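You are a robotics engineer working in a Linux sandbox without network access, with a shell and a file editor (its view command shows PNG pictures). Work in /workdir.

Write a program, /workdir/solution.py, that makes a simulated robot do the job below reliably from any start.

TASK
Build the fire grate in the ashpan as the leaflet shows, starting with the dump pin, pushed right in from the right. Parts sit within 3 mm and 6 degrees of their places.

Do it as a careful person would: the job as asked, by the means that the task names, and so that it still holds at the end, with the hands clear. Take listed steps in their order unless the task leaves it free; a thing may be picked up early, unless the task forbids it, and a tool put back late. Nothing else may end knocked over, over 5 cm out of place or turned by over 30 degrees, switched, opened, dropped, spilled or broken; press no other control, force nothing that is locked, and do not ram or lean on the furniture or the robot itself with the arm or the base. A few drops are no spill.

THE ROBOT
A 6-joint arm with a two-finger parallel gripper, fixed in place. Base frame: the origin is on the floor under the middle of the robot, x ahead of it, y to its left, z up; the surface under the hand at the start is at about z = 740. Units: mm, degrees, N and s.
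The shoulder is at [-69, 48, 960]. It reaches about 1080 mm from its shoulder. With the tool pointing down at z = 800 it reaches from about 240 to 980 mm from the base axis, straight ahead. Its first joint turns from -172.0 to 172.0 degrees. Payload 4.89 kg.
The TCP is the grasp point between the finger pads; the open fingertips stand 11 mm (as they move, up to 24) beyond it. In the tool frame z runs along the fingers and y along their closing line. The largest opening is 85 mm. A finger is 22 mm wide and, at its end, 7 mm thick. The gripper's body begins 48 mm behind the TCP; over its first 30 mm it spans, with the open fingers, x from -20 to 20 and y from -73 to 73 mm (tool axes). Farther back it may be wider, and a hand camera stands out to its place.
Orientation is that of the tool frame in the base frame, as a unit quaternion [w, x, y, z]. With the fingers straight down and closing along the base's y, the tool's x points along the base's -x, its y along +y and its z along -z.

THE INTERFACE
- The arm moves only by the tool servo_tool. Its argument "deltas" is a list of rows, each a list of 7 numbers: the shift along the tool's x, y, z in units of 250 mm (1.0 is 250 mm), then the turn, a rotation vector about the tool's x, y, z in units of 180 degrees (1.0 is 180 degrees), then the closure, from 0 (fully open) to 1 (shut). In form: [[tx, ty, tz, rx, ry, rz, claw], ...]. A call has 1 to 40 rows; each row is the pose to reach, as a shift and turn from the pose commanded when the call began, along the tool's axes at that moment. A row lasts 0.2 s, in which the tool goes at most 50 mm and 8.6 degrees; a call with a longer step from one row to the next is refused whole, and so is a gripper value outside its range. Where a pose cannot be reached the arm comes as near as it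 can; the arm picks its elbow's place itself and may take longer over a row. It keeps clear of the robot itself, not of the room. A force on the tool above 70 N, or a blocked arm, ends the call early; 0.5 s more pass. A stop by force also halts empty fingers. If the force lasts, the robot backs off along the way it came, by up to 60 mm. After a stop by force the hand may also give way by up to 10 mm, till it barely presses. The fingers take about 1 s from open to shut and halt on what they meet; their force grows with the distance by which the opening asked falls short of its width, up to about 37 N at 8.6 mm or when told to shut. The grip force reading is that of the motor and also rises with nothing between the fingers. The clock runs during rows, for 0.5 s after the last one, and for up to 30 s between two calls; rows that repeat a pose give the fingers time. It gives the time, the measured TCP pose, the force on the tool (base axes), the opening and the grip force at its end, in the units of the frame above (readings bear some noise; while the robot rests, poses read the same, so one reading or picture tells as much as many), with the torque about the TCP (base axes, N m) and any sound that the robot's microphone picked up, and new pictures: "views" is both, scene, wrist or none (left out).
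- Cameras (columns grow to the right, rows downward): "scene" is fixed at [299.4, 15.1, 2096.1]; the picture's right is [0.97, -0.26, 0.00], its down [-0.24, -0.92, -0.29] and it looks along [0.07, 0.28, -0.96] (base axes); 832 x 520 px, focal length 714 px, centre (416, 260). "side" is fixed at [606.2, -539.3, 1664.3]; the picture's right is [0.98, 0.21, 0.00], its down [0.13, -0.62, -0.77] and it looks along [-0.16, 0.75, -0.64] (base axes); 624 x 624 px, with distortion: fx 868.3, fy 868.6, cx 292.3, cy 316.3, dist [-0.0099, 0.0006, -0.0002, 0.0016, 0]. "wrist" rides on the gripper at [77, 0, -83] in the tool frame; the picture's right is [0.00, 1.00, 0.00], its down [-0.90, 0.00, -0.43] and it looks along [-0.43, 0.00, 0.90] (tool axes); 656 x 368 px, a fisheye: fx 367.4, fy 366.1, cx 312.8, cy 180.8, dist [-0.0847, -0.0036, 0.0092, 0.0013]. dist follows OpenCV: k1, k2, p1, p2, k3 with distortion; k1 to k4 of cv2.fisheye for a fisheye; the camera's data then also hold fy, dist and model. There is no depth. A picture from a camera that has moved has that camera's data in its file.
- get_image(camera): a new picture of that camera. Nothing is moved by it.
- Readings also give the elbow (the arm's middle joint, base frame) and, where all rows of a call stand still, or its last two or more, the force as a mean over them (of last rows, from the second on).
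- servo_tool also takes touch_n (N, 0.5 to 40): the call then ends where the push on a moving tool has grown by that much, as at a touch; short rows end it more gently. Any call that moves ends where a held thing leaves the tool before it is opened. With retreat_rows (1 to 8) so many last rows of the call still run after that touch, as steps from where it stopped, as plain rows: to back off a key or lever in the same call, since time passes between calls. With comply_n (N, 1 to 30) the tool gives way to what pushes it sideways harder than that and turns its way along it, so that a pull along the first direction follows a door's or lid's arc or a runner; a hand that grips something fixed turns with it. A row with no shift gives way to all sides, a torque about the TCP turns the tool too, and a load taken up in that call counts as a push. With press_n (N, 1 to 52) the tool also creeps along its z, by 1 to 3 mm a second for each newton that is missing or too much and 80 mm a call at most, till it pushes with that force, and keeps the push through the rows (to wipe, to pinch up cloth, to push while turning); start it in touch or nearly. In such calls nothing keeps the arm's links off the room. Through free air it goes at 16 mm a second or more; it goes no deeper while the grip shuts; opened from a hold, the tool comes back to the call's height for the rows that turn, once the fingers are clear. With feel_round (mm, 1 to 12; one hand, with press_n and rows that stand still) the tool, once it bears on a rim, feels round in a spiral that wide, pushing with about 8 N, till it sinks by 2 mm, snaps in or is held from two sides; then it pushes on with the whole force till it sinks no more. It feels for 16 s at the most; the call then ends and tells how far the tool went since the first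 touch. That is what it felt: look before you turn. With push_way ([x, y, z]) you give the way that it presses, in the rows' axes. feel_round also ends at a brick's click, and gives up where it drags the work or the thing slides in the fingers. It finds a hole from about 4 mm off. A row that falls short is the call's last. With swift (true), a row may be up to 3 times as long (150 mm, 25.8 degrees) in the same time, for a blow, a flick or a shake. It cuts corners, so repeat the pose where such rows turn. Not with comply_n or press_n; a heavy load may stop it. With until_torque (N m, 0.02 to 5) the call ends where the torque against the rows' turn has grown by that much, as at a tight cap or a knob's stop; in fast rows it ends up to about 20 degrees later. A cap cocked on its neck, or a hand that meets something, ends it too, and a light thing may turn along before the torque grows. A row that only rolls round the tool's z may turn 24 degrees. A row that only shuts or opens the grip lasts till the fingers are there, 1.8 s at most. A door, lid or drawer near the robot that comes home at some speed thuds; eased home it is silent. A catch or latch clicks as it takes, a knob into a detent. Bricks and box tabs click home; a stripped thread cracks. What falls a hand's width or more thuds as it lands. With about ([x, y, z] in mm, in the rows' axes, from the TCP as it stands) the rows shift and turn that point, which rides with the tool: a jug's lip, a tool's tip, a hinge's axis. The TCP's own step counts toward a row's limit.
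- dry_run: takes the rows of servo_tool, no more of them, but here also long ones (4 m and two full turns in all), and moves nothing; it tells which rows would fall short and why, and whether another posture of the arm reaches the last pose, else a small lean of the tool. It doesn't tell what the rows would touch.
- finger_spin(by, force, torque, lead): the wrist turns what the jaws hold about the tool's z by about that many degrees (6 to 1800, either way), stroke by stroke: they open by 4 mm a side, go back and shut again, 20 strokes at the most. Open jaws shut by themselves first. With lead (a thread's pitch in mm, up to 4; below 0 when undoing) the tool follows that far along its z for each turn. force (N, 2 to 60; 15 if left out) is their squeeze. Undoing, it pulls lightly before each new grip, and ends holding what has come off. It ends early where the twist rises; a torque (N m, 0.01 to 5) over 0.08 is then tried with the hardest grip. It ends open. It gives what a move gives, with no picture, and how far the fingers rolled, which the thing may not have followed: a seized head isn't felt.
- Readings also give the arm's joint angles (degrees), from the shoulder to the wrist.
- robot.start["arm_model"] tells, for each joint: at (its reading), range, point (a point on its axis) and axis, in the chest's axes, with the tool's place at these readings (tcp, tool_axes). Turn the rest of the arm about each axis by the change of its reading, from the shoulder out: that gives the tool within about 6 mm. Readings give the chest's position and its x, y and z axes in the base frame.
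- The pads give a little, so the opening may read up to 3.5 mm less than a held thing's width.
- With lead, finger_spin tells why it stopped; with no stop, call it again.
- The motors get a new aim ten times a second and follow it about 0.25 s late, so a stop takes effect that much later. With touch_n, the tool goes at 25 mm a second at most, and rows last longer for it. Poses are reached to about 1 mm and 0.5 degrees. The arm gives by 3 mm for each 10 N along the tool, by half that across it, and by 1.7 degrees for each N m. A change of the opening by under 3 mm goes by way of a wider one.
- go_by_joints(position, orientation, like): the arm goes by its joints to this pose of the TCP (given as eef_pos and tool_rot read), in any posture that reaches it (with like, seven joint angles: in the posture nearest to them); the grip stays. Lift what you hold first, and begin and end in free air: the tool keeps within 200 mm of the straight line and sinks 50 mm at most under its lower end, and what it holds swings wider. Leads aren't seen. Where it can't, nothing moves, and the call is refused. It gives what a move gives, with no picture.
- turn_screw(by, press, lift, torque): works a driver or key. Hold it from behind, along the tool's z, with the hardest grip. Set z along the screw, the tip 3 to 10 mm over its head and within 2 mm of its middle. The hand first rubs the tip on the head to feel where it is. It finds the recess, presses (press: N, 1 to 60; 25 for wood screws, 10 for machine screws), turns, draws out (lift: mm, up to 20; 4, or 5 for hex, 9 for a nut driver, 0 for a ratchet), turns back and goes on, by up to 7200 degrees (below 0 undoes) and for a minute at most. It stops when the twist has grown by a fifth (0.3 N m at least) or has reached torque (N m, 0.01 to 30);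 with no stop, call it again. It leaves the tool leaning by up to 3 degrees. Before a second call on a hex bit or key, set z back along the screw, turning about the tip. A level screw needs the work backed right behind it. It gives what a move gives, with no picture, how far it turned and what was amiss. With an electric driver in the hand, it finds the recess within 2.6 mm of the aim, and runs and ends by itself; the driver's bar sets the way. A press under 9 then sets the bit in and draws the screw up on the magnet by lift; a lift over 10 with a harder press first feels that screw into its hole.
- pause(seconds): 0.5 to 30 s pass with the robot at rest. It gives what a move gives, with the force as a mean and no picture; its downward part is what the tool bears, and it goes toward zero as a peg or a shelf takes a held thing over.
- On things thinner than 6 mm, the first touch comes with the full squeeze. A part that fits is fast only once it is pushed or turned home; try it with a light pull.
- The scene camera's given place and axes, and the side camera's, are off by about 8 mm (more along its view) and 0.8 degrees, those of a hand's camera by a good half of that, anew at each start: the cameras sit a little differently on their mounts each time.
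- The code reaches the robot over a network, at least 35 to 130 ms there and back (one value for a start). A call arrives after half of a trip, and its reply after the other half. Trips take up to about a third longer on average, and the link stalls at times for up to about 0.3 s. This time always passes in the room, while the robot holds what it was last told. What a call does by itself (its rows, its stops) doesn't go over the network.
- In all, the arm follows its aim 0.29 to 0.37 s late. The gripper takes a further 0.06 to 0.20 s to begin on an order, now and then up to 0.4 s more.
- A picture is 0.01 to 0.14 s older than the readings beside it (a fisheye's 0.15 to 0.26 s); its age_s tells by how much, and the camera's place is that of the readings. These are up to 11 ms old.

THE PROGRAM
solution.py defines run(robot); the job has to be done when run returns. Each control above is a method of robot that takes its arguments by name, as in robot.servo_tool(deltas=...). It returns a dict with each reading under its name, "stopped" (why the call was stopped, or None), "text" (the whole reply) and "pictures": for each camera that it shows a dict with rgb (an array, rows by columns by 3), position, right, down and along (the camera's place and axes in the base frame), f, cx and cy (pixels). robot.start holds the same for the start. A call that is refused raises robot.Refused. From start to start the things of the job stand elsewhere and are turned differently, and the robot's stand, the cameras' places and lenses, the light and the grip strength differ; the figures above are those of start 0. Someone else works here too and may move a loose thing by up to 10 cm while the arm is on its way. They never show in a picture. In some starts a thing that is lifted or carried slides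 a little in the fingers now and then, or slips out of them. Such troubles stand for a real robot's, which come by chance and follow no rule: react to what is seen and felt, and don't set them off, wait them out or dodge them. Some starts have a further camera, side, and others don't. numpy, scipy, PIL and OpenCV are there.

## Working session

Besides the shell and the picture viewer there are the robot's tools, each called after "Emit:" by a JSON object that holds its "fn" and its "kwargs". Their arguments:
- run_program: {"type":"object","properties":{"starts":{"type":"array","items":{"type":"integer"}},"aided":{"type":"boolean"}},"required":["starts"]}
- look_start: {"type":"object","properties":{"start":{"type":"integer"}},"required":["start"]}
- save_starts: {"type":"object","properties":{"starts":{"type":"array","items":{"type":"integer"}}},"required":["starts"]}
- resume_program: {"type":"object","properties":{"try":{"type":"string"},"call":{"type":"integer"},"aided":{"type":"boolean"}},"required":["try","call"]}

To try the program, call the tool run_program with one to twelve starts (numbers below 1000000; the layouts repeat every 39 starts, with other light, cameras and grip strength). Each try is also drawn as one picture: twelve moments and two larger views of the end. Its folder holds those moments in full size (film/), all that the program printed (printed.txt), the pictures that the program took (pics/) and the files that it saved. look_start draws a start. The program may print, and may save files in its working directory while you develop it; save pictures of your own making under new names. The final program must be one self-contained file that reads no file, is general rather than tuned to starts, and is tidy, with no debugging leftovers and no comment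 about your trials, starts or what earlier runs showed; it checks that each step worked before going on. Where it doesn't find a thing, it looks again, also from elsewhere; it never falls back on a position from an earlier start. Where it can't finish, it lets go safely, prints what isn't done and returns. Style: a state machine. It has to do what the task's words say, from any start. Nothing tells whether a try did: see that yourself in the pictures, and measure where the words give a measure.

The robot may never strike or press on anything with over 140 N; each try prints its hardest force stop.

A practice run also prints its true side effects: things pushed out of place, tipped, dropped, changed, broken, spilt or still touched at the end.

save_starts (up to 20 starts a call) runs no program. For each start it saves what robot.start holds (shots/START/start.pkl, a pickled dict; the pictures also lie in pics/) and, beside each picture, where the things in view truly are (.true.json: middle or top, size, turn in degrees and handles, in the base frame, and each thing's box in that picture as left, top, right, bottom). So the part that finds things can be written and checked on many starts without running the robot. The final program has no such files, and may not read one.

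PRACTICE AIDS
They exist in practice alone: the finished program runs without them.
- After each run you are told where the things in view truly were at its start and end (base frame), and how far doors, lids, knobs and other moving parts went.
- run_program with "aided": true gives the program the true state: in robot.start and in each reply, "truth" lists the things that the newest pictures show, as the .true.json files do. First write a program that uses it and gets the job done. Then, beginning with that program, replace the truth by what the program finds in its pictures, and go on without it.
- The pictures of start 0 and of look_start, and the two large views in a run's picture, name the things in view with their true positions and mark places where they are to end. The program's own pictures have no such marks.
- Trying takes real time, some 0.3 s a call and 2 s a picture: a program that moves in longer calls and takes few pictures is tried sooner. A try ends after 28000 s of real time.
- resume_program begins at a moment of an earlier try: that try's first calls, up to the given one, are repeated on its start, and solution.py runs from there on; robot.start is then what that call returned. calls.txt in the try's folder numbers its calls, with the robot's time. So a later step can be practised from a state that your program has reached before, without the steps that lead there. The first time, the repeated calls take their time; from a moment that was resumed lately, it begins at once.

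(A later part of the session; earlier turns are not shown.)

```bash
cd /workdir; cat src/e_arm.py dev_trace.py rp.py load.py
```

```text
# ----------------------------------------------------------------------------------- the arm

MOUNT = pose((77, 0, -83), turn(Y, -25.52) @ turn(Z, 90))
OPENINGS, CLOSURES = (0, 12.1, 16.8, 25.4, 34.1, 42.5, 59.2, 85.2), (1, 0.85, 0.8, 0.7, 0.6, 0.5, 0.3, 0)


class Setback(Exception):
    """A step did not go as planned."""


def upright(azimuth):
    """The rotation of a tool that points down, with its camera on the side of the azimuth."""
    return turn(Z, azimuth) @ turn(X, 180)


class Arm:
    """The robot's arm, moved and read in the kit's frame."""

    def __init__(self, robot):
        self.robot, self.model = robot, robot.start["arm_model"]
        self.chest = pose(robot.start["chest position"], np.transpose(robot.start["chest axes"]))
        self.kit, self.mount, self.closure = pose(), MOUNT, 0.0
        self.table_tint = None
        self.read(robot.start)
        self.command = self.reading

    def read(self, reply):
        rotation = Rotation.from_quat(np.roll(reply["tool_rot"], -1)).as_matrix()
        self.reading, self.joints = pose(reply["eef_pos"], rotation), np.array(reply["joint angles"])
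        self.opening, self.text = reply["opening"], reply["text"]
        self.force = np.array(reply.get("mean force", reply["contact_force"])) @ self.kit[:3, :3]
        return reply["stopped"]

    @property
    def tool(self):
        return inverse(self.kit) @ self.reading

    @property
    def aim(self):
        return inverse(self.kit) @ self.command

    def forward(self, joints):
        """The tool's pose, and a point and the axis of each joint, at these joint angles."""
        frame, points, axes = inverse(self.kit) @ self.chest, [], []
        turns = np.array(self.model["axis"]) * (joints - self.model["at"])[:, None]
        rotations = Rotation.from_rotvec(turns, degrees=True).as_matrix()
        for point, axis, rotation in zip(self.model["point"], self.model["axis"], rotations):
            points.append(apply(frame, point))
            axes.append(frame[:3, :3] @ axis)
            frame = frame @ pose(point - rotation @ point, rotation)
        tool = frame @ pose(self.model["tcp"], np.transpose(self.model["tool_axes"]))
        return tool, np.array(points), np.array(axes)

    def solve(self, target, margin=5.0):
        """Joint angles for a pose in the present posture, or None if it is out of reach."""
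        joints = self.joints.copy()
        for _ in range(40):
            tool, points, axes = self.forward(joints)
            gap = twist_between(tool, target)
            if length(gap) < 0.01:
                low, high = np.transpose(self.model["range"])
                inside = (joints > low + margin) & (joints < high - margin) | (low == high)
                return joints if inside.all() and (margin < 0 or joints[3] > 22) else None
            slopes = np.hstack([np.radians(np.cross(axes, tool[:3, 3] - points)) @ tool[:3, :3],
                                axes @ tool[:3, :3]])
            step = np.linalg.lstsq(slopes.T, gap, rcond=1e-6)[0]
            joints += step * min(1, 20 / max(abs(step[:-1]).max(), 1e-9))
            joints[-1] = wrapped(joints[-1])
        return None

    def effort(self, target, joints=None):
        """How far the joints have to turn for a pose; infinite if the arm may not go there."""
        solution = self.solve(target)
        if solution is None or ROOM.distance(self.forward(solution)[1][4:6]).min() < 75:
            return np.inf
        return abs(solution - (self.joints if joints is None else joints)).max()

    def path(self, targets, step):
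        """Poses on straight lines by way of the targets, turned so that the wrist stays in range."""
        poses = []
        for start, end in zip([self.aim, *targets], targets):
            first, last = self.solve(start, -10), self.solve(end, -10)
            if first is None or last is None:
                raise Setback("a pose is out of reach")
            gap, change = end[:3, 3] - start[:3, 3], last - first
            turning = max(length(twist_between(start, end)[3:]), abs(change[-1] - change[0]) - 45)
            for count in itertools.count(int(max(length(gap) / step, turning / 8)) + 1):
                line = [pose(start[:3, 3] + share * gap, self.forward(first + share * change)[0][:3, :3])
                        for share in np.arange(1, count) / count] + [end]
                if all(length(twist_between(a, b)[3:]) < 8.3 for a, b in zip([start, *line], line)):
                    break
            poses += line
        return poses

    def rows(self, poses):
        """The poses as rows; a turn beyond 180 degrees keeps its direction."""
        twists = [np.zeros(6)]
        for target in poses:
            twist = twist_between(self.aim, target)
            if length(twist[3:] - twists[-1][3:]) > 180:
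                twist[3:] -= 360 * unit(twist[3:])
            twists.append(twist)
        return [[*(twist / (250, 250, 250, 180, 180, 180)).tolist(), self.closure] for twist in twists[1:]]

    def reaches(self, *targets):
        """Whether the arm can go by way of the poses."""
        if any(self.effort(target) == np.inf for target in targets):
            return False
        poses = self.path(targets, 200)
        return "every row is in reach" in self.robot.dry_run(deltas=self.rows(poses[::-3][:40][::-1]))["text"]

    def send(self, poses, **options):
        """Runs the poses as the rows of one call; tells whether something stopped it."""
        start, end = self.aim, poses[-1]
        stopped = self.read(self.robot.servo_tool(deltas=self.rows(poses), views="none", **options))
        if "out of reach" in self.text and length(twist_between(end, self.tool)) > 5:
            self.command = self.reading
            raise Setback("the arm fell short")
        if stopped and options:
            along = unit(end[:3, 3] - start[:3, 3])
            end = shifted(start, along * dot(along, self.tool[:3, 3] - start[:3, 3]))
        self.command = self.reading if stopped and not options else self.kit @ end
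        return bool(stopped)

    def move(self, *targets, step=45.0):
        """Goes through free air by way of the poses; what is left over corrects the next move."""
        poses = self.path(targets, step) + [targets[-1]]
        while poses:
            count = next((k for k, target in enumerate(poses[:40])
                          if length(twist_between(self.aim, target)[3:]) > 170), 40)
            if self.send(poses[:count]):
                raise Setback("the hand met something on its way")
            poses = poses[count:]
        self.command = twisted(self.command, 0.5 * twist_between(self.command, self.reading))

    def route(self, target, height):
        """The way up until the TCP is at the height, across, and down to the target."""
        low = [end for end in (self.aim, target) if end[2, 3] < height - 1]
        return [shifted(end, Z * (height - end[2, 3])) for end in low] + [target]

    def settle(self, target):
        """Goes to a pose nearby, as exactly as the servo's own steps allow."""
        for _ in range(5):
            gap = twist_between(target, self.tool)
            if length(gap[:2]) < 0.65 and abs(gap[2]) < 0.8 and abs(gap[3:]).max() < 0.36:
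                return
            self.move(target, step=15)

    def feel(self, shift, force, step=3.0):
        """Goes by the shift until the push has grown by the force; tells whether it has."""
        count = min(int(np.ceil(length(shift) / step)), 39)
        return self.send([shifted(self.aim, shift * min(k / count, 1)) for k in range(1, count + 2)], touch_n=force)

    def aim_fingers(self, opening):
        self.closure = float(np.interp(opening, OPENINGS, CLOSURES))

    def set_fingers(self, opening):
        self.aim_fingers(opening)
        self.send([self.aim] * 2)

    def look(self):
        """A picture from the wrist; the tool's rotation is the mean of its two readings."""
        picture = self.robot.get_image(camera="wrist")["pictures"]["wrist"]
        view = View(picture, self.table_tint, self.opening)
        view.tool = twisted(self.reading, twist_between(self.reading, view.pose @ inverse(MOUNT))
                            * (0, 0, 0, 0.5, 0.5, 0.5))
        view.place(inverse(self.kit) @ view.tool, self.mount)
        return view

    def viewpoint(self, eye, target, azimuth):
        """The tool's pose that aims the camera from the eye at the target."""
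        camera = upright(azimuth) @ self.mount[:3, :3]
        swing = Rotation.align_vectors(np.subtract(target, eye), camera[:, 2])[0].as_matrix()
        return pose(eye, swing @ camera) @ inverse(self.mount)




# ---- development tracing (not part of the final program)
import pickle, time, traceback
np.set_printoptions(precision=1, suppress=True, linewidth=200)
DEV = dict(stop=None, log=[], events=[], calls=0, truth=None, clock=0.0)
DEV_NAME = {SIDE_BAR: 'tall side bar', FIRE_BAR: 'grey fire bar', BEARER: 'toothed bearer', DAMPER: 'red damper', PIN: 'dump pin', ARCH: 'steel fire arch'}


def dev_log(*a):
    import re
    line = "%d %.0fs " % (DEV['calls'], DEV['clock']) + " ".join(str(x) for x in a)
    DEV['log'].append(re.sub(r' +', ' ', re.sub(r'-?0\.(?=[ \]])', '0', line)).replace('[ ', '[').replace(' ]', ']').replace('. ', ' ').replace('.]', ']'))


def dev_pose(p):
    return "%s%s" % (p[:3, 3], Rotation.from_matrix(p[:3, :3]).as_euler('xyz', degrees=True)) if DEV.get('long') else "%s%s" % (p[:3, 3], Rotation.from_matrix(p[:3, :3]).as_euler('xyz', degrees=True).round().astype(int))


class DevRobot:
    def __init__(self, robot):
        self.r, self.start, self.Refused = robot, robot.start, robot.Refused

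    def __getattr__(self, name):
        def call(**k):
            reply = getattr(self.r, name)(**k)
            DEV['calls'] += 1
            DEV['clock'] = reply.get('clock', DEV['clock'])
            DEV['truth'] = reply.get('truth', DEV['truth'])
            DEV['reply'] = reply
            if name == 'dry_run' and 'every row' not in reply['text']:
                dev_log('   dry', len(k['deltas']), reply['text'][:200].replace('\n', ' '))
            return reply
        return call


def dev_truth(job, body):
    if not DEV['truth'] or body is None:
        return ''
    ts = [(apply(inverse(job.arm.kit), t['centre']), t) for t in DEV['truth'] if t['name'] == DEV_NAME[body.shape]]
    if not ts:
        return 'T none'
    c, t = min(ts, key=lambda e: length(e[0] - body.middle))
    return 'T-est %s yaw %.0f tilt %s' % (c - body.middle, wrapped(2 * (t['yaw'] - heading(job.arm.kit[:, 0]) - heading(body.pose[:, 0]) + 90 * ('bar' in t['name']))) / 2, t['tilt'])


def dev_patch(job):
    arm = job.arm
    send, look, inspect_ = arm.send, arm.look, job.inspect

    def dsend(poses, **o):
        r = send(poses, **o)
        if r or o and length(arm.force) > 5:
            rep = DEV['reply']
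            extra = [l for l in arm.text.split('\n') if l.split(':')[0] not in rep and not l.startswith(('mean', 'stopped'))]
            dev_log('   ', 'feel' if o else 'move', *o.values(), dev_pose(arm.tool), 'F', arm.force, 'op', arm.opening, 'STOP' * r, ' '.join(extra)[:160], '' if o else rep['stopped'])
        return r

    def dlook():
        v = look()
        DEV['events'].append(dict(kind='look', call=DEV['calls'], tool=v.tool, opening=v.opening, tint=arm.table_tint, state=DEV.get('state'), truth=DEV['truth']))
        return v

    def dinspect(part, *a, **k):
        seen, merit = inspect_(part, *a, **k)
        dev_log('  inspect', DEV_NAME[part.shape], 'q %.2f' % merit, dev_pose(seen.pose), 'moved', twist_between(part.pose, seen.pose), dev_truth(job, seen))
        return seen, merit
    arm.send, arm.look, job.inspect = dsend, dlook, dinspect
    for st in State:
        name = st.name.lower()
        if not hasattr(job, name):
            continue

        def wrap(f=getattr(job, name), name=name):
            DEV['state'] = name
            snap = lambda bs: [(DEV_NAME[b.shape], b.pose.copy()) for b in bs]
            DEV['events'].append(dict(kind='state', state=name, call=DEV['calls'], kit=arm.kit, mount=arm.mount, loose=snap(job.loose), seated=snap(job.seated.values()),
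                                      leaflet=LEAFLET.pose, part=snap([job.part]) if job.part else None, grip=job.grip))
            before, t = job.grip, time.process_time()
            try:
                out = f()
            except Setback as e:
                dev_log('SETBACK', name, e, np.round(job.merits, 2).tolist() if name == 'verify' else '')
                raise
            info = ''
            if name == 'survey':
                info = 'seated %d loose %d; ' % (len(job.seated), len(job.loose)) + ' '.join('%s%s%s' % (DEV_NAME[b.shape][-3:], b.middle.round().astype(int), '' if upper_side(b)[2] > 0 else upper_side(b)) for b in job.loose)
            if name == 'verify':
                info = np.round(job.merits, 2).tolist()
            if name == 'locate' and job.transfer:
                tr = job.transfer
                info = 'grip %s w %.1f op %.1f cost %.0f out %s goal %s drop %.1f' % (dev_pose(tr.grip), tr.width, tr.opening, tr.cost, tr.way_out, dev_pose(tr.goal), tr.drop)
            if name == 'carry' and job.grip is not None:
                info = 'q %.2f slide %s %s' % (job.merit, twist_between(inverse(before), inverse(job.grip)), dev_truth(job, Body(job.part.shape, job.held_pose())))
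            t = time.process_time() - t
            if info or t > 1:
                dev_log(name.upper(), '(%.0f cpu)' % t if t > 1 else '', info)
            if DEV['stop'] and name == 'check' and len(job.seated) >= DEV['stop']:
                return State.DONE
            return out
        setattr(job, name, wrap)


def run(robot):
    job = Job(DevRobot(robot))
    dev_patch(job)
    try:
        job.run()
    except Exception:
        print(traceback.format_exc()[-900:])
    print('seated', len(job.seated), 'setbacks', job.setbacks, 'clock', DEV['clock'])
    open('trace.txt', 'w').write('\n'.join(DEV['log']) + '\n')
    pickle.dump(DEV['events'], open('events.pkl', 'wb'))
"""replay helpers: events of a try"""
from load import *
import json
from PIL import Image
class Try:
    def __init__(s,name):
        s.dir=sorted(glob.glob(f'/workdir/runs/*{name}'))[-1];s.ev=ld(s.dir+'/events.pkl')
        s.looks=[e for e in s.ev if e['kind']=='look'];s.states=[e for e in s.ev if e['kind']=='state']
        s.files=sorted(glob.glob(s.dir+'/pics/*_wrist.png'),key=lambda f:int(os.path.basename(f).split('_')[0]))[1:]
        s.kit,s.mount=s.states[-1]['kit'],s.states[-1]['mount']
    def state(s,call): return [e for e in s.states if e['call']<call][-1]
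    def view(s,k):
        e=s.looks[k];f=s.files[k];c=json.load(open(f[:-3]+'json'));c=c.get('camera',c) if isinstance(c.get('camera'),dict) else c
        v=View(dict(c,rgb=np.array(Image.open(f).convert('RGB'))),e['tint'],e['opening']);v.tool=e['tool'];v.place(inverse(s.kit)@v.tool,s.mount);v.e=e
        return v
    def views(s,a,b): return [s.view(k) for k,e in enumerate(s.looks) if a<=e['call']<=b]
    def bodies(s,call):
        st=s.state(call);LEAFLET.pose=st['leaflet'];mk=lambda l:[Body(SHAPE_OF[n],p) for n,p in l or []]
        return mk(st['loose']),mk(st['seated']),(mk(st['part']) or [None])[0]
import glob,pickle,time,os,sys
for _f in sorted(glob.glob('/workdir/src/[a-y]_*.py')): exec(compile(open(_f).read(),_f,'exec'))
from common import truth,start,montage,ld
np.set_printoptions(precision=2,suppress=True,linewidth=170)
def true_kit(s):
    d=[t for t in truth(s%39) if t['name']=='red damper'][0];K=turn(Z,d['yaw'])
    return pose(np.r_[d['centre'][:2],740]+K@[-185.4,-114.5,0],K)
SHAPE_OF={'tall side bar':SIDE_BAR,'grey fire bar':FIRE_BAR,'toothed bearer':BEARER,'red damper':DAMPER,'dump pin':PIN,'steel fire arch':ARCH}
def true_body(t,K):
    """pose in kit frame from truth (tilt only for 0/90 guess)"""
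    sh=SHAPE_OF[t['name']];R=turn(Z,t['yaw']+(90 if 'bar' in t['name'] and t['tilt']<45 else 0))
    if t['tilt']>45: R=R@turn(X,90)
    c=(sh.low+sh.high)/2
    return Body(sh,inverse(K)@pose(np.array(t['centre'])-R@c,R))
def overlay(v,bodies,s=2,blockers=(),g=.7):
    im=cv2.resize((255*(v.image/255)**g).astype(np.uint8),None,fx=s,fy=s,interpolation=cv2.INTER_CUBIC)
    for b in bodies:
        p,t,o,tint=outline(b,v.pose[:3,3]);seen=v.shows(p,[x for x in bodies if x.shape.colour!=WOOD or x is b]+list(blockers))
        for q,sil in zip(v.project(p[seen]) if seen.any() else [],tint[seen]>0):
            cv2.circle(im,(int(((q[0]+.5)*s-.5)*16),int(((q[1]+.5)*s-.5)*16)),14,(255,255,0) if sil else (0,255,255),-1,cv2.LINE_AA,4)
    return im
def crop_overlay(v,b,s=3,blockers=(),pad=15,size=(700,420),others=()):
    im=overlay(v,[b,*others],s,blockers);q=v.project(b.skin)*s
    c=((q.min(0)+q.max(0))/2).astype(int);im=np.pad(im,((size[1],)*2,(size[0],)*2,(0,0)))
    c=np.clip(c,0,np.array(v.image.shape[1::-1])*s).astype(int)
    return im[c[1]+size[1]//2:c[1]+size[1]//2+size[1],c[0]+size[0]//2:c[0]+size[0]//2+size[0]]
```

```bash
cd /workdir; cat src/c_vision.py src/d_find.py
```

```text
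# ------------------------------------------------------------------------------------ vision

class View:
    """A picture, with the pose of the camera that took it and the colour class of each pixel."""

    def __init__(self, picture, table_tint=None, opening=0.0):
        self.focal = np.array([picture["f"], picture.get("fy", picture["f"])])
        self.centre = np.array([picture["cx"], picture["cy"]])
        self.model, self.distortion = picture.get("model"), np.array(picture.get("dist", np.zeros(5)))
        self.pose = pose(picture["position"], np.c_[picture["right"], picture["down"], picture["along"]])
        self.tool, self.hand, self.opening = None, [], opening
        rgb = np.asarray(picture["rgb"], np.float32)
        self.image = cv2.GaussianBlur(rgb, (0, 0), 0.6)
        smooth = cv2.GaussianBlur(rgb, (0, 0), 0.8) + 6
        chroma = np.log(smooth[..., [0, 2]] / smooth[..., [1]])
        if table_tint is None:
            green = chroma[(chroma[..., 0] < -0.04) & (chroma[..., 1] < 0) & (chroma.sum(2) < -0.17)]
            table_tint = np.median(green, 0) if len(green) else np.float32((-0.16, -0.2))
        self.table_tint = table_tint
        chroma = np.minimum(chroma - table_tint, np.float32((0.8, 1)))
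        gaps = np.array([length(chroma - tint) ** 2 for tint in TINTS])
        odds = np.exp((gaps.min(0) - gaps) / 0.008)
        self.shares = odds / odds.sum(0)

    def place(self, tool, mount):
        """Sets a wrist view's pose from that of the tool in the kit's frame."""
        self.pose = tool @ mount
        self.hand = [Body(hand_shape(round(self.opening), 1.0), tool)]

    def project(self, points):
        x, y, z = np.moveaxis(apply(inverse(self.pose), points), -1, 0)
        if self.model == "fisheye":
            radius = np.maximum(np.hypot(x, y), 1e-9)
            angle = np.minimum(np.arctan2(radius, z), 1.4)
            scale = angle * np.polyval([*self.distortion[::-1], 1], angle ** 2) / radius
        else:
            z = np.maximum(z, 1.0)
            scale = (1 + self.distortion[0] * np.minimum((x * x + y * y) / z ** 2, 1)) / z
        return (np.stack([x * scale, y * scale], -1) * self.focal + self.centre).astype(np.float32)

    def shows(self, points, blockers=(), border=4):
        """Which of the points lie in the picture with nothing in front of them."""
        pixels, size = self.project(points), np.array(self.image.shape[1::-1])
        seen = ((pixels > border) & (pixels < size - border)).all(1)
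        rays = points - self.pose[:3, 3]
        seen &= unit(rays) @ self.pose[:3, 2] > 0.5
        for blocker in [*self.hand, *blockers]:
            seen[seen] = (blocker.entry(self.pose[:3, 3], rays[seen]) - 1) * length(rays[seen]) > -1.0
        return seen


def sample(image, pixels):
    """The image at a grid of pixels, zero outside."""
    pixels = np.asarray(pixels, np.float32)
    return cv2.remap(image, pixels[..., 0], pixels[..., 1], cv2.INTER_LINEAR)


def pick(image, pixels):
    """The image at a list of pixels, zero outside."""
    column, row = np.clip(pixels + 1.5, 0, np.add(image.shape[::-1], 1)).astype(int).T
    return np.pad(image, 1)[row, column]


def outline(body, eye):
    """The body's edges as seen from a place: points, tangents, outward normals, colours.

    The colour is that inside a silhouette edge, and zero at an edge between two visible faces.
    """
    (edges, colours), eye = body.shape.edges, apply(inverse(body.pose), eye)
    point, tangent, first, second = edges.transpose(1, 0, 2)
    ray = unit(eye - point)
    a, b = dot(first, ray), dot(second, ray)
    silhouette = a * b < 0
    keep = silhouette | ((np.minimum(a, b) > 0.15) & (dot(first, second) < 0.7))
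    keep &= length(np.cross(ray, tangent)) > 0.3
    if body.shape is PIN:
        keep &= silhouette & (colours == BRASS)
    rotation = body.pose[:3, :3].T
    return (apply(body.pose, point[keep]), tangent[keep] @ rotation, (first + second)[keep] @ rotation,
            (colours * silhouette)[keep])


@dataclass
class Matches:
    """Edge points, with the way across each edge in pixels per mm and the picture's edge along it."""
    points: np.ndarray
    across: np.ndarray
    offset: np.ndarray
    weight: np.ndarray
    silhouette: np.ndarray

    def slopes(self, frame):
        """How the offsets change with a twist along the axes of a frame."""
        rotation = frame[:3, :3]
        lever = np.cross(self.points - frame[:3, 3], self.across)
        return np.hstack([self.across @ rotation, np.radians(lever @ rotation)])


NO_MATCHES = Matches(np.zeros((0, 3)), np.zeros((0, 3)), np.zeros(0), np.zeros(0), np.zeros(0, bool))


def match_edges(view, body, blockers, reach):
    """Looks for each visible edge of the body within so many pixels of where it should be."""
    eye = view.pose[:3, 3]
    points, tangents, outward, colours = outline(body, eye)
    seen = view.shows(points, [body, *blockers], 4 + reach)
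    if reach > 4:
        seen &= colours > 0
    points, tangents, outward, colours = points[seen], tangents[seen], outward[seen], colours[seen]
    if not len(points):
        return NO_MATCHES
    across = unit(np.cross(points - eye, tangents))
    across *= np.where(dot(across, outward) < 0, -1, 1)[:, None]
    pixel_size = length(points - eye)[:, None] / view.focal[0]
    pixels = view.project(points)
    out = view.project(points + across * pixel_size) - pixels
    along = unit(view.project(points + tangents) - pixels)
    steps = np.arange(-np.ceil(reach) - 2.5, np.ceil(reach) + 2.6, 0.5)
    grid = pixels[:, None] + out[:, None] * steps[:, None]
    profile = np.mean([sample(view.image, grid + k * along[:, None]) for k in (-2, -1, 0, 1, 2)], 0)
    slope = length(profile[:, 2:] - profile[:, :-2]) / np.sqrt(profile[:, 1:-1].mean(2) + 20)
    before, peak, after = slope[:, 3:-5], slope[:, 4:-4], slope[:, 5:-3]
    steps = steps[5:-5]
    score = ((peak > before) & (peak >= after) & (peak > 0.35)) * np.minimum(peak, 2.5) ** 0.5
    score = score * np.exp(-(steps / reach) ** 2)
    silhouette = colours > 0
    for colour in np.unique(colours[silhouette]):
        rows = colours == colour
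        share = np.mean([sample(view.shares[colour], grid[rows] + k * along[rows, None]) for k in (-2, 0, 2)], 0)
        score[rows] *= (0.02 + share[:, 1:-9]) * (1.15 - share[:, 10:])
    best = np.arange(len(points)), score.argmax(1)
    refined = 0.25 * (before[best] - after[best]) / (before[best] - 2 * peak[best] + after[best] - 1e-9)
    weight = np.minimum(score[best] * np.exp((steps[best[1]] / reach) ** 2), 1)
    return Matches(points, across / pixel_size, steps[best[1]] + np.clip(refined, -0.5, 0.5), weight, silhouette)


def match_shaft(view, pin, blockers, reach):
    """Looks for the middle of the pin's shaft, whose sides mirror the table."""
    eye, axis = view.pose[:3, 3], pin.pose[:3, 0]
    points = apply(pin.pose, np.outer(np.arange(-123, -3, 1.5), X))
    points = points[view.shows(points + 3.2 * unit(eye - points), [pin, *blockers], 12)]
    if not len(points):
        return NO_MATCHES
    pixel_size = length(points - eye)[:, None] / view.focal[0]
    across, pixels = unit(np.cross(points - eye, axis)), view.project(points)
    out = view.project(points + across * pixel_size) - pixels
    steps = (3 / pixel_size + reach + 1) * np.linspace(-1, 1, 41)
    grey = sample(view.shares[GREY], pixels[:, None] + out[:, None] * steps[..., None])
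    width = grey.sum(1) * (steps[:, 1] - steps[:, 0]) * pixel_size[:, 0]
    weight = np.clip(np.minimum(width - 1, 9 - width) / 2, 0, 1)
    offset = dot(grey, steps) / (grey.sum(1) + 1e-6)
    return Matches(points, across / pixel_size, offset, weight, width < 9)


def robust_step(slopes, offset, weight, reach, gap, slack):
    """The step that best explains the offsets, given that the prior guess lies at the gap."""
    step, noise = np.zeros(slopes.shape[1]), 1.0 + 0.3 * reach
    for width in reach * np.array([1.5, 1, 0.7, 0.5, 0.5, 0.5]):
        trust = weight / (1 + ((offset - slopes @ step) / width) ** 2) ** 2 / noise ** 2
        weighted = slopes.T * trust
        step = np.linalg.solve(weighted @ slopes + np.diag(slack ** -2.0), weighted @ offset + gap / slack ** 2)
    return step


def joined(matches):
    return Matches(*(np.concatenate(column) for column in zip(*(vars(m).values() for m in matches))))


def fit(body, views, blockers, slack, reaches=(7, 5, 3, 2, 1.5)):
    """Moves the body onto its edges in the views; gives the share of its outline that fits.

    The slack tells how far off the body may be along and about its own axes.
    """
    guess, slack = body.pose, np.array(slack, float)
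    matchers = [match_edges] + [match_shaft] * (body.shape is PIN)
    for reach in reaches:
        found = joined([match(view, body, blockers, reach) for view in views for match in matchers])
        slopes = found.slopes(body.pose)
        step = robust_step(slopes, found.offset, found.weight, reach, twist_between(body.pose, guess), slack)
        body.pose = twisted(body.pose, step)
    close = (abs(found.offset - slopes @ step) < 1.0) * np.minimum(found.weight / 0.12, 1)
    return close[found.silhouette].sum() / max(found.silhouette.sum(), 25)


def calibrate(views, kit, mount, reaches):
    """Fits the kit's pose and the wrist camera's mount to the fixtures in the views."""
    slack = np.array([30, 30, 0.001, 0.001, 0.001, 5, 8, 8, 16, 1, 1, 1])
    for reach in reaches:
        slopes, matches = [], []
        for view in views:
            view.place(inverse(kit) @ view.tool, mount)
            for body in BOARDS + [ASHPAN] * (reach < 8):
                matches.append(match_edges(view, body, [ASHPAN] * (body is not ASHPAN), reach))
                slopes.append(np.hstack([matches[-1].slopes(pose()), -matches[-1].slopes(view.pose)]))
        found, slopes = joined(matches), np.vstack(slopes)
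        step = robust_step(slopes, found.offset, found.weight, reach, np.zeros(12), slack)
        kit, mount = twisted(kit, step[:6]), twisted(mount, step[6:])
    for view in views:
        view.place(inverse(kit) @ view.tool, mount)
    return kit, mount, np.average(abs(found.offset - slopes @ step) < 0.7, weights=found.weight + 1e-9)


def plan_grid(low, high, step, height):
    xs, ys = np.meshgrid(np.arange(low[0], high[0], step), np.arange(low[1], high[1], step))
    return np.stack([xs, ys, np.full(xs.shape, float(height))], -1)


def match_plan(plan, grid, pattern, reach, yaws):
    """The pose at which a pattern, a function of points, fits a plan best, and its score."""
    step, best = grid[0, 1, 0] - grid[0, 0, 0], (pose(), 0.0)
    half = step * round(reach / step)
    points = plan_grid((-half, -half), (half + 1, half + 1), step, 0)
    for yaw in yaws:
        template = pattern(points.reshape(-1, 3) @ turn(Z, yaw)).reshape(points.shape[:2])
        scores = cv2.filter2D(plan, -1, template.astype(np.float32), borderType=cv2.BORDER_CONSTANT)
        _, score, _, (column, row) = cv2.minMaxLoc(scores)
        if score > best[1]:
            best = pose(grid[row, column], turn(Z, yaw)), score
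    return best


def find_kit(view, around, span, step, yaws):
    """Finds the pattern of the wooden boards on the table; gives the kit's pose and a score."""
    def boards(points):
        gap = np.min([board.distance(points + 3 * Z) for board in BOARDS], 0)
        wooden = (gap < 0) & (ASHPAN.distance(points + 10 * Z) > 0)
        return (wooden - 0.5 * (~wooden & (gap < 14))) / wooden.sum()

    grid = plan_grid(around[:2] - span, around[:2] + span, step, around[2] + 8)
    wood = sample(cv2.GaussianBlur(view.shares[WOOD] + view.shares[RED], (0, 0), 1), view.project(grid))
    kit, score = match_plan(wood, grid, boards, 385, yaws)
    return shifted(kit, -8 * Z), score


def find_leaflet(views):
    """Finds the front of the leaflet's stand by the bare table around it."""
    def front(points):
        gap = np.maximum(abs(points[:, 0]) - 210, -96.5 - points[:, 1])
        band = (abs(gap) < 12) & (points[:, 1] < 20)
        return band * np.sign(gap) * 2 / band.sum()

    grid = plan_grid((-400, 40), (400, 420), 3, 0)
    bare = np.max([sample(view.shares[GREEN], view.project(grid)) for view in views], 0)
    return match_plan(bare, grid, front, 260, np.arange(-16, 17, 2))

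# ------------------------------------------------------------------------- finding the parts

SURE, LIKELY = 0.68, 0.4
NARROW, WIDE = 10.0, 30.0
# How each part may lie in a narrow or a wide strip of the plan: a roll, then a turn about z.
STANDING, FLAT = [(0, 0), (180, 0)], [(90, 0), (-90, 0)]
RESTS = {FIRE_BAR: {NARROW: STANDING, WIDE: FLAT},
         SIDE_BAR: {NARROW: STANDING, WIDE: FLAT},
         PIN: {NARROW: [(0, 0), (0, 180)]},
         ARCH: {WIDE: STANDING + FLAT},
         BEARER: {NARROW: STANDING, WIDE: FLAT},
         DAMPER: {NARROW: [(0, 0), (0, 180)], WIDE: list(itertools.product((90, -90), range(0, 360, 30)))}}


def near(bodies, point, reach):
    return [body for body in bodies if body.distance(point[None])[0] < reach]


def clearance(points, bodies):
    """The least distance of the points from the bodies and the table."""
    return min([points[:, 2].min()] + [body.distance(points).min() for body in bodies])


def examine(body, views, bodies, slack=(8, 8, 8, 8, 6, 6), reaches=(9, 6, 4, 2.5, 1.5)):
    """Fits the body to the views that show it best; gives how well its outline and colours fit."""
    blockers = near([other for other in bodies if other is not body], body.middle, 130)
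    points = body.skin[::len(body.shape.skin) // 25]
    merits = [view.shows(points, blockers).mean() / length(view.pose[:3, 3] - body.middle) for view in views]
    chosen = [views[k] for k in np.argsort(merits)[::-1][:5] if merits[k] > 0]
    if not chosen:
        return 0.0
    merit = fit(body, chosen, blockers, slack, reaches)
    for colour, core in body.shape.cores.items():
        points = apply(body.pose, core)
        shares = [pick(view.shares[colour], view.project(points[view.shows(points, blockers)])) for view in chosen]
        means = [share.mean() for share in shares if len(share) > 5] or [1.0]
        merit *= min(np.percentile(means, 60) / (0.5 if colour == BRASS else 0.8), 1)
    return merit


def hull(views, low, high):
    """The points of a box that no view shows against the bare table or a bare board."""
    points = lattice(low, high, 3.3).astype(np.float32)
    for view in views:
        bare = cv2.erode(view.shares[GREEN] + view.shares[WOOD], np.ones((3, 3)))
        points = points[pick(bare, view.project(points)) < 0.5]
    return points


def unexplained(points, colour, views, bodies):
    """Those of the points that have the colour in two views where no known body accounts for it."""
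    matches = np.array([pick(view.shares[colour], view.project(points)) > 0.5 for view in views])
    keep = matches.sum(0) >= 2
    for body in bodies:
        keep[keep] = body.distance(points[keep]) > 2.5
    points, matches = points[keep].astype(float), matches[:, keep]
    alike = [body for body in bodies if body.shape.colour in (colour, None)]
    for view, match in zip(views, matches):
        eye = view.pose[:3, 3]
        match[match] = np.isfinite(TABLE.entry(eye, points[match] - eye))
        for body in [*view.hand, *alike]:
            match[match] = np.isinf(body.entry(eye, points[match] - eye))
    return points[matches.sum(0) >= 2]


def blobs(points):
    """The points, split into groups that hang together in the plan, the largest first."""
    if not len(points):
        return []
    cells = ((points[:, :2] - points[:, :2].min(0)) // 6).astype(int)
    plan = np.zeros(cells.max(0) + 1, np.uint8)
    plan[tuple(cells.T)] = 1
    count, labels = cv2.connectedComponents(cv2.dilate(plan, np.ones((2, 2))))
    groups = [points[labels[tuple(cells.T)] == k] for k in range(1, count)]
    large = [group for group in groups if len(group) >= 25 and length(np.ptp(group[:, :2], axis=0)) > 48]
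    return sorted(large, key=len, reverse=True)


def strip(points, span, width):
    """The frame of the strip that holds most of the points, and which points lie in it."""
    best = 0, 0, 0
    for yaw in range(0, 180, 2):
        flat = points[:, :2] @ turn(Z, yaw)[:2, :2]
        cells = ((flat - flat.min(0)) // 2).astype(int)
        counts = np.zeros(cells.max(0) + 1, np.float32)
        np.add.at(counts, tuple(cells.T), 1)
        sums = cv2.boxFilter(counts, -1, (int(width // 2) | 1, int(span // 2) | 1), normalize=False,
                             borderType=cv2.BORDER_CONSTANT)
        if sums.max() > best[0]:
            best = sums.max(), yaw, flat.min(0) + 2 * np.argwhere(sums == sums.max())[0] + 1
    flat = points[:, :2] @ turn(Z, best[1])[:2, :2]
    inside = (abs(flat - best[2]) < (span / 2 + 6, width / 2 + 3)).all(1)
    along = flat[inside, 0] - (flat[inside, 0].min() + flat[inside, 0].max()) / 2
    slope, middle = np.linalg.lstsq(np.c_[along, np.ones(len(along))], points[inside], rcond=None)[0]
    pitch = np.degrees(np.arcsin(unit(slope)[2]))
    return pose(middle, turn(Z, heading(slope)) @ turn(Y, -pitch * (abs(pitch) > 7))), inside


def lowered(body, bodies):
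    """The body, moved up or down to where it rests on something."""
    points, others = body.skin, near(bodies, body.middle, 90)
    lift = next((z for z in np.arange(-points[:, 2].min(), 25) if clearance(points + z * Z, others) > -1.5), 0)
    return Body(body.shape, shifted(body.pose, lift * Z))


def slid_onto_brass(pin, views):
    """The pin, moved along its length to where its head looks most like brass."""
    places = [pin.pose @ pose((slide, 0, 0)) for slide in np.arange(-70, 70, 3.5)]
    heads = np.array([apply(place, PIN.cores[BRASS]) for place in places])
    brass = sum(sample(view.shares[BRASS], view.project(heads)).mean(1) for view in views)
    return Body(PIN, places[brass.argmax()])


def proposals(points, shapes, views, bodies):
    """Rounds of parts that might account for the points, the likeliest round first."""
    strips = lru_cache(None)(lambda span, width: strip(points, span, width))
    for level, slide, side in [(1, 0, 0), (0, 0, 0), (1, -1, 0), (1, 1, 0), (1, 0, -6), (1, 0, 6)]:
        guesses = []
        for shape in shapes:
            for width, rests in RESTS[shape].items():
                frame, inside = strips(76 if shape is DAMPER else 144, width)
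                spare = (shape.high[0] - shape.low[0] - np.ptp(points[inside] @ frame[:3, 0])) / 2
                if slide and abs(spare) < 6:
                    continue
                frame = pose(frame[:3, 3], turn(Z, heading(frame[:, 0]))) if level else frame
                frame = frame @ pose((slide * spare, side, 0))
                for roll, yaw in rests:
                    body = Body(shape, frame @ pose(rotation=turn(Z, yaw) @ turn(X, roll)) @ pose(-shape.middle))
                    body = lowered(body, bodies) if level else body
                    guesses.append(slid_onto_brass(body, views) if shape is PIN else body)
        yield guesses


def identify(points, shapes, views, bodies):
    """The part that best accounts for a group of points, and its merit."""
    best = None, 0.0
    for guesses in proposals(points, shapes, views, bodies):
        for body in guesses:
            if np.sum(body.distance(points) < 4) < 15:
                continue
            merit = examine(body, views, bodies)
            if merit > best[1] and -3.5 < clearance(body.skin, near(bodies, body.middle, 90)) < 4:
                best = body, merit
        if best[1] > SURE:
            break
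    return best


def search(points, wanted, views, bodies):
    """Parts of one colour that account for the points, the best fitting first."""
    found, groups = [], blobs(points)
    for _ in range(16):
        sure = Counter(body.shape for merit, body in found if merit > SURE)
        missing = wanted - Counter(body.shape for _, body in found)
        if not groups or not wanted - sure or not missing and len(groups[0]) < 300:
            break
        group, known = groups.pop(0), bodies + [body for _, body in found]
        body, merit = identify(group, list(wanted - sure), views, known)
        if merit > LIKELY:
            found.append((merit, body))
            rest = unexplained(group, body.shape.colour, views, known + [body])
        else:
            rest = group[~strip(group, 144, NARROW)[1]]
        groups = sorted(groups + blobs(rest), key=len, reverse=True)
    return [body for _, body in sorted(found, key=lambda entry: -entry[0])]


def find_parts(views, shapes, guesses, bodies):
    """Finds parts of the shapes, first among the guesses and then anywhere on the table."""
    found, wanted, points = [], Counter(shapes), hull(views, (-580, -380, 0), (430, 370, 80))

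    def accept(body):
        core = apply(body.pose, body.shape.cores[body.shape.colour])
        if wanted[body.shape] and all(np.mean(other.distance(core) < 0) < 0.15 for other in bodies + found):
            wanted[body.shape] -= 1
            found.append(body)

    for guess in guesses:
        body = Body(guess.shape, guess.pose)
        if (wanted[body.shape] and np.sum(guess.distance(points) < 1) > 40
                and examine(body, views, bodies + found, (2,) * 6, (4, 2.5, 1.5)) > LIKELY):
            accept(body)
    for colour in (RED, GREY):
        alike = Counter(shape for shape in wanted.elements() if shape.colour == colour)
        if alike:
            for body in search(unexplained(points, colour, views, bodies + found), alike, views, bodies + found):
                accept(body)
    return found


def stored_parts():
    """Parts as they would stand in the rack and on the stand."""
    bars = [Body(shape, pose((x, RACK_Y, 10), turn(Z, 90))) for shape in (SIDE_BAR, FIRE_BAR) for x in RACK_X]
    return bars + [Body(shape, pose((185, y, 6))) for shape, y in ((DAMPER, 120), (BEARER, 75), (BEARER, 30))]
```

```bash
cd /workdir; ls runs; ls runs/012_start0 runs/012_start0/film; ls runs/012_start0/pics | wc -l; wc -l runs/012_start0/calls.txt; sed -n 1,5p runs/012_start0/calls.txt | cut -c1-250; cat runs/012_start0/printed.txt | head -20
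```

```text
003_start3
004_start0
005_start0
006_start1
007_start0
007_start22
007_start28
007_start35
008_start28
009_start1
009_start10
009_start11
009_start2
009_start28
009_start3
009_start4
009_start5
009_start6
009_start7
009_start8
009_start9
010_start1
011_start1
012_start0
012_start1
012_start22
012_start35
runs/012_start0:
calls.txt
film
film.png
pics
printed.txt
solution.py

runs/012_start0/film:
00_0s.png
01_278s.png
02_1251s.png
03_2587s.png
04_3906s.png
05_5898s.png
06_8900s.png
07_10931s.png
08_13424s.png
09_16484s.png
10_21307s.png
11_24962s.png
5254
19214 runs/012_start0/calls.txt
1 0.1 s get_image
2 1.8 s dry_run
3 4.3 s servo_tool
4 4.4 s get_image
5 5.1 s dry_run
GRASP: the fingers do not hold the part
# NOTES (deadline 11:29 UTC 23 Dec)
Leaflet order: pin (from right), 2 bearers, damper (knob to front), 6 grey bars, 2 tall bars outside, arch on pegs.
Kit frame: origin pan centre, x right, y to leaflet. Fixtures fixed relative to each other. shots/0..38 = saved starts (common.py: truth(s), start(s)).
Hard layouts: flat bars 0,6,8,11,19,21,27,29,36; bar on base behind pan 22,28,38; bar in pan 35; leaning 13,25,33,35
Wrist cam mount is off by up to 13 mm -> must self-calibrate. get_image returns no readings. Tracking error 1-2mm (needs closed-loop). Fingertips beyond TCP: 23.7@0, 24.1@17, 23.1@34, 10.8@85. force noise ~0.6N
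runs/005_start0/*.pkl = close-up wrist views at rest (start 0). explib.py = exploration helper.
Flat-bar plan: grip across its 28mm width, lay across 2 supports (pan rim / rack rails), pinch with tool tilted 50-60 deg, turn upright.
Source is in src/*.py (concatenated into solution.py by build.sh). meas.py: view(name), plane() rectified pictures in kit frame (start 0). Kit origin = damper centre + Rz(yaw)@(-185.5,-114.5), z=0 at table (740).
Tool pose: mean of eef readings and wrist-camera pose is least noisy.
```

View /workdir/runs/012_start0/film.png

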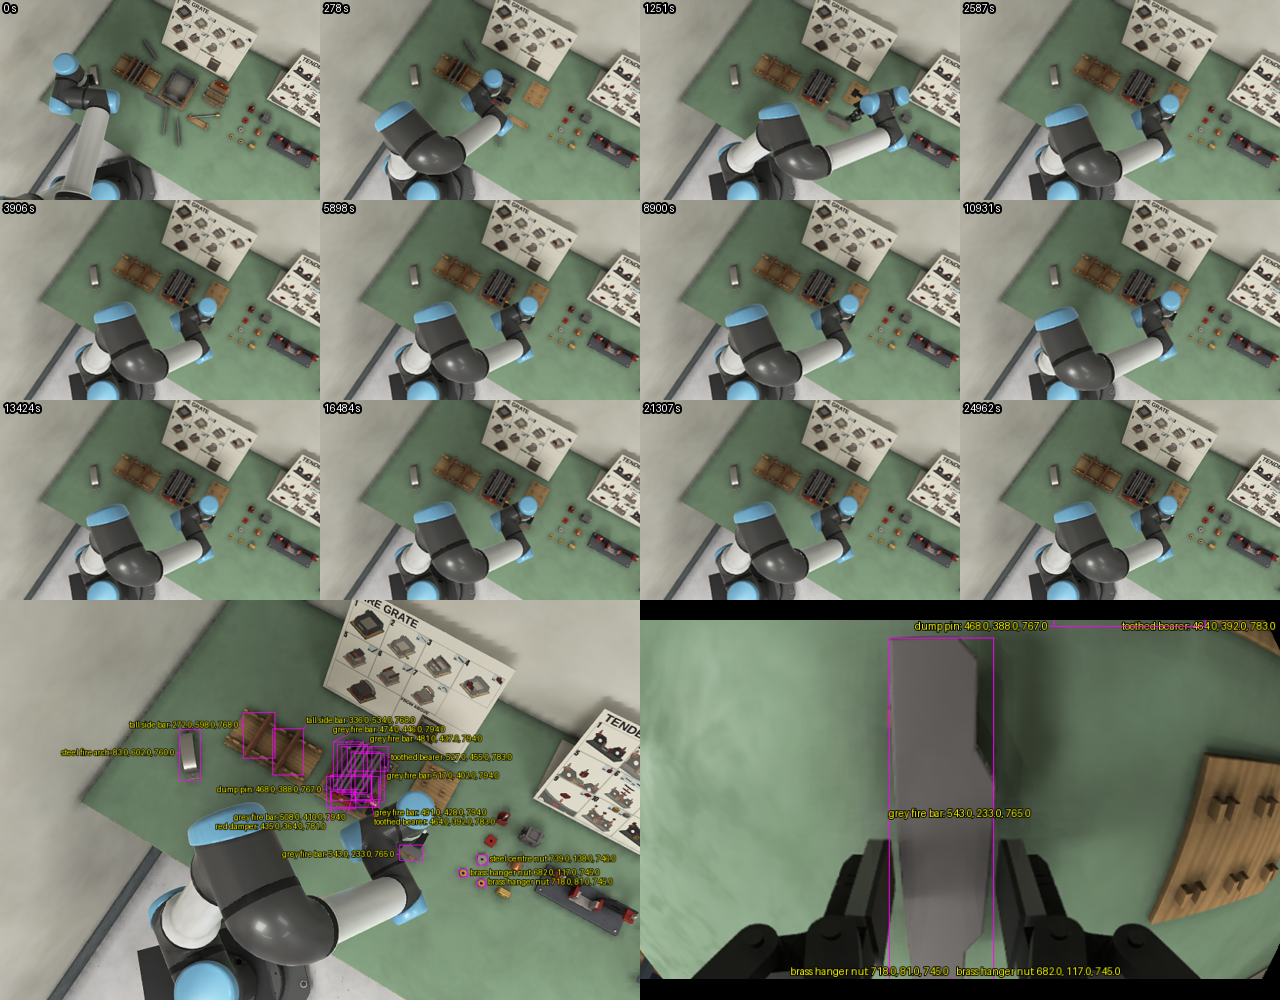

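```bash
cd /workdir; ls runs/012_start0/pics | sort -n | awk 'NR%2==0' | sed -n '1,130p' | tr '\n' ' '; echo; sed -n 330,480p runs/012_start0/calls.txt | awk '{printf "%s:%s:%s ", $1,$2,substr($4,1,3)}'
```

```text
000_scene.png 000_side.png 000_wrist.png 001_scene.png 004_wrist.png 008_wrist.png 011_wrist.png 014_wrist.png 018_wrist.png 021_wrist.png 024_wrist.png 028_wrist.png 031_wrist.png 035_wrist.png 038_wrist.png 042_wrist.png 045_wrist.png 049_wrist.png 052_wrist.png 069_wrist.png 084_wrist.png 088_wrist.png 091_wrist.png 096_wrist.png 111_wrist.png 121_wrist.png 124_wrist.png 128_wrist.png 131_wrist.png 144_wrist.png 148_wrist.png 151_wrist.png 154_wrist.png 157_wrist.png 160_wrist.png 164_wrist.png 167_wrist.png 170_wrist.png 173_wrist.png 177_wrist.png 180_wrist.png 183_wrist.png 187_wrist.png 190_wrist.png 199_wrist.png 209_wrist.png 214_wrist.png 217_wrist.png 220_wrist.png 232_wrist.png 241_wrist.png 244_wrist.png 247_wrist.png 251_wrist.png 265_wrist.png 275_wrist.png 278_wrist.png 282_wrist.png 285_wrist.png 294_wrist.png 303_wrist.png 306_wrist.png 310_wrist.png 313_wrist.png 325_wrist.png 335_wrist.png 338_wrist.png 341_wrist.png 344_wrist.png 356_wrist.png 365_wrist.png 368_wrist.png 372_wrist.png 375_wrist.png 390_wrist.png 399_wrist.png 402_wrist.png 405_wrist.png 408_wrist.png 421_wrist.png 430_wrist.png 433_wrist.png 441_wrist.png 448_wrist.png 451_wrist.png 465_wrist.png 473_wrist.png 476_wrist.png 483_wrist.png 491_wrist.png 494_wrist.png 503_wrist.png 512_wrist.png 516_wrist.png 526_wrist.png 534_wrist.png 537_wrist.png 552_wrist.png 559_wrist.png 562_wrist.png 573_wrist.png 580_wrist.png 583_wrist.png 593_wrist.png 601_wrist.png 604_wrist.png 619_wrist.png 630_wrist.png 633_wrist.png 647_wrist.png 656_wrist.png 659_wrist.png 668_wrist.png 676_wrist.png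 679_wrist.png 694_wrist.png 703_wrist.png 706_wrist.png 715_wrist.png 723_wrist.png 726_wrist.png 737_wrist.png 744_wrist.png 747_wrist.png 755_wrist.png 765_wrist.png 768_wrist.png 778_wrist.png 787_wrist.png 790_wrist.png 
330:474.6:ser 331:476.4:ser 332:476.5:get 333:476.7:dry 334:478.8:ser 335:478.9:get 336:480.4:dry 337:480.6:dry 338:483.0:ser 339:484.1:ser 340:488.2:ser 341:489.3:ser 342:490.4:ser 343:491.5:ser 344:492.6:ser 345:493.7:ser 346:495.6:ser 347:498.3:ser 348:500.6:ser 349:500.7:get 350:502.0:ser 351:503.9:ser 352:505.5:ser 353:506.8:ser 354:506.9:dry 355:511.8:ser 356:512.9:ser 357:513.0:get 358:513.2:dry 359:515.2:ser 360:515.4:get 361:518.8:dry 362:522.1:ser 363:522.2:get 364:522.3:dry 365:524.4:ser 366:524.5:get 367:526.9:dry 368:530.2:ser 369:531.3:ser 370:532.4:ser 371:533.5:ser 372:534.6:ser 373:535.7:ser 374:539.9:ser 375:541.3:ser 376:544.0:ser 377:546.5:ser 378:546.6:get 379:548.1:ser 380:549.2:ser 381:550.5:ser 382:552.4:ser 383:553.9:ser 384:555.2:ser 385:555.5:dry 386:557.6:ser 387:557.6:get 388:557.8:dry 389:559.9:ser 390:560.0:get 391:560.3:dry 392:562.5:ser 393:566.6:ser 394:568.3:ser 395:571.0:ser 396:572.3:ser 397:572.4:get 398:573.9:ser 399:575.8:ser 400:577.1:ser 401:578.4:ser 402:578.7:dry 403:580.9:ser 404:580.9:get 405:581.1:dry 406:583.4:ser 407:583.4:get 408:583.8:dry 409:586.0:ser 410:587.0:ser 411:591.0:ser 412:592.1:ser 413:593.2:ser 414:594.3:ser 415:595.4:ser 416:596.5:ser 417:598.2:ser 418:600.9:ser 419:602.2:ser 420:602.3:get 421:603.9:ser 422:605.0:ser 423:606.8:ser 424:608.1:ser 425:609.4:ser 426:609.7:dry 427:611.9:ser 428:612.0:get 429:612.1:dry 430:614.2:ser 431:614.3:get 432:614.7:dry 433:616.8:ser 434:620.8:ser 435:622.4:ser 436:625.1:ser 437:626.4:ser 438:626.5:get 439:628.0:ser 440:630.0:ser 441:631.2:ser 442:632.5:ser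 443:632.9:dry 444:635.0:ser 445:635.0:get 446:635.1:dry 447:637.2:ser 448:637.3:get 449:637.7:dry 450:640.1:ser 451:641.2:ser 452:642.3:ser 453:646.4:ser 454:648.1:ser 455:650.8:ser 456:652.1:ser 457:652.2:get 458:653.8:ser 459:654.8:ser 460:655.9:ser 461:657.9:ser 462:659.1:ser 463:660.4:ser 464:660.7:dry 465:662.8:ser 466:662.9:get 467:663.0:dry 468:665.1:ser 469:665.2:get 470:665.6:dry 471:667.7:ser 472:671.6:ser 473:672.7:ser 474:673.8:ser 475:674.9:ser 476:676.6:ser 477:679.3:ser 478:680.6:ser 479:680.7:get 480:682.2:ser 
```

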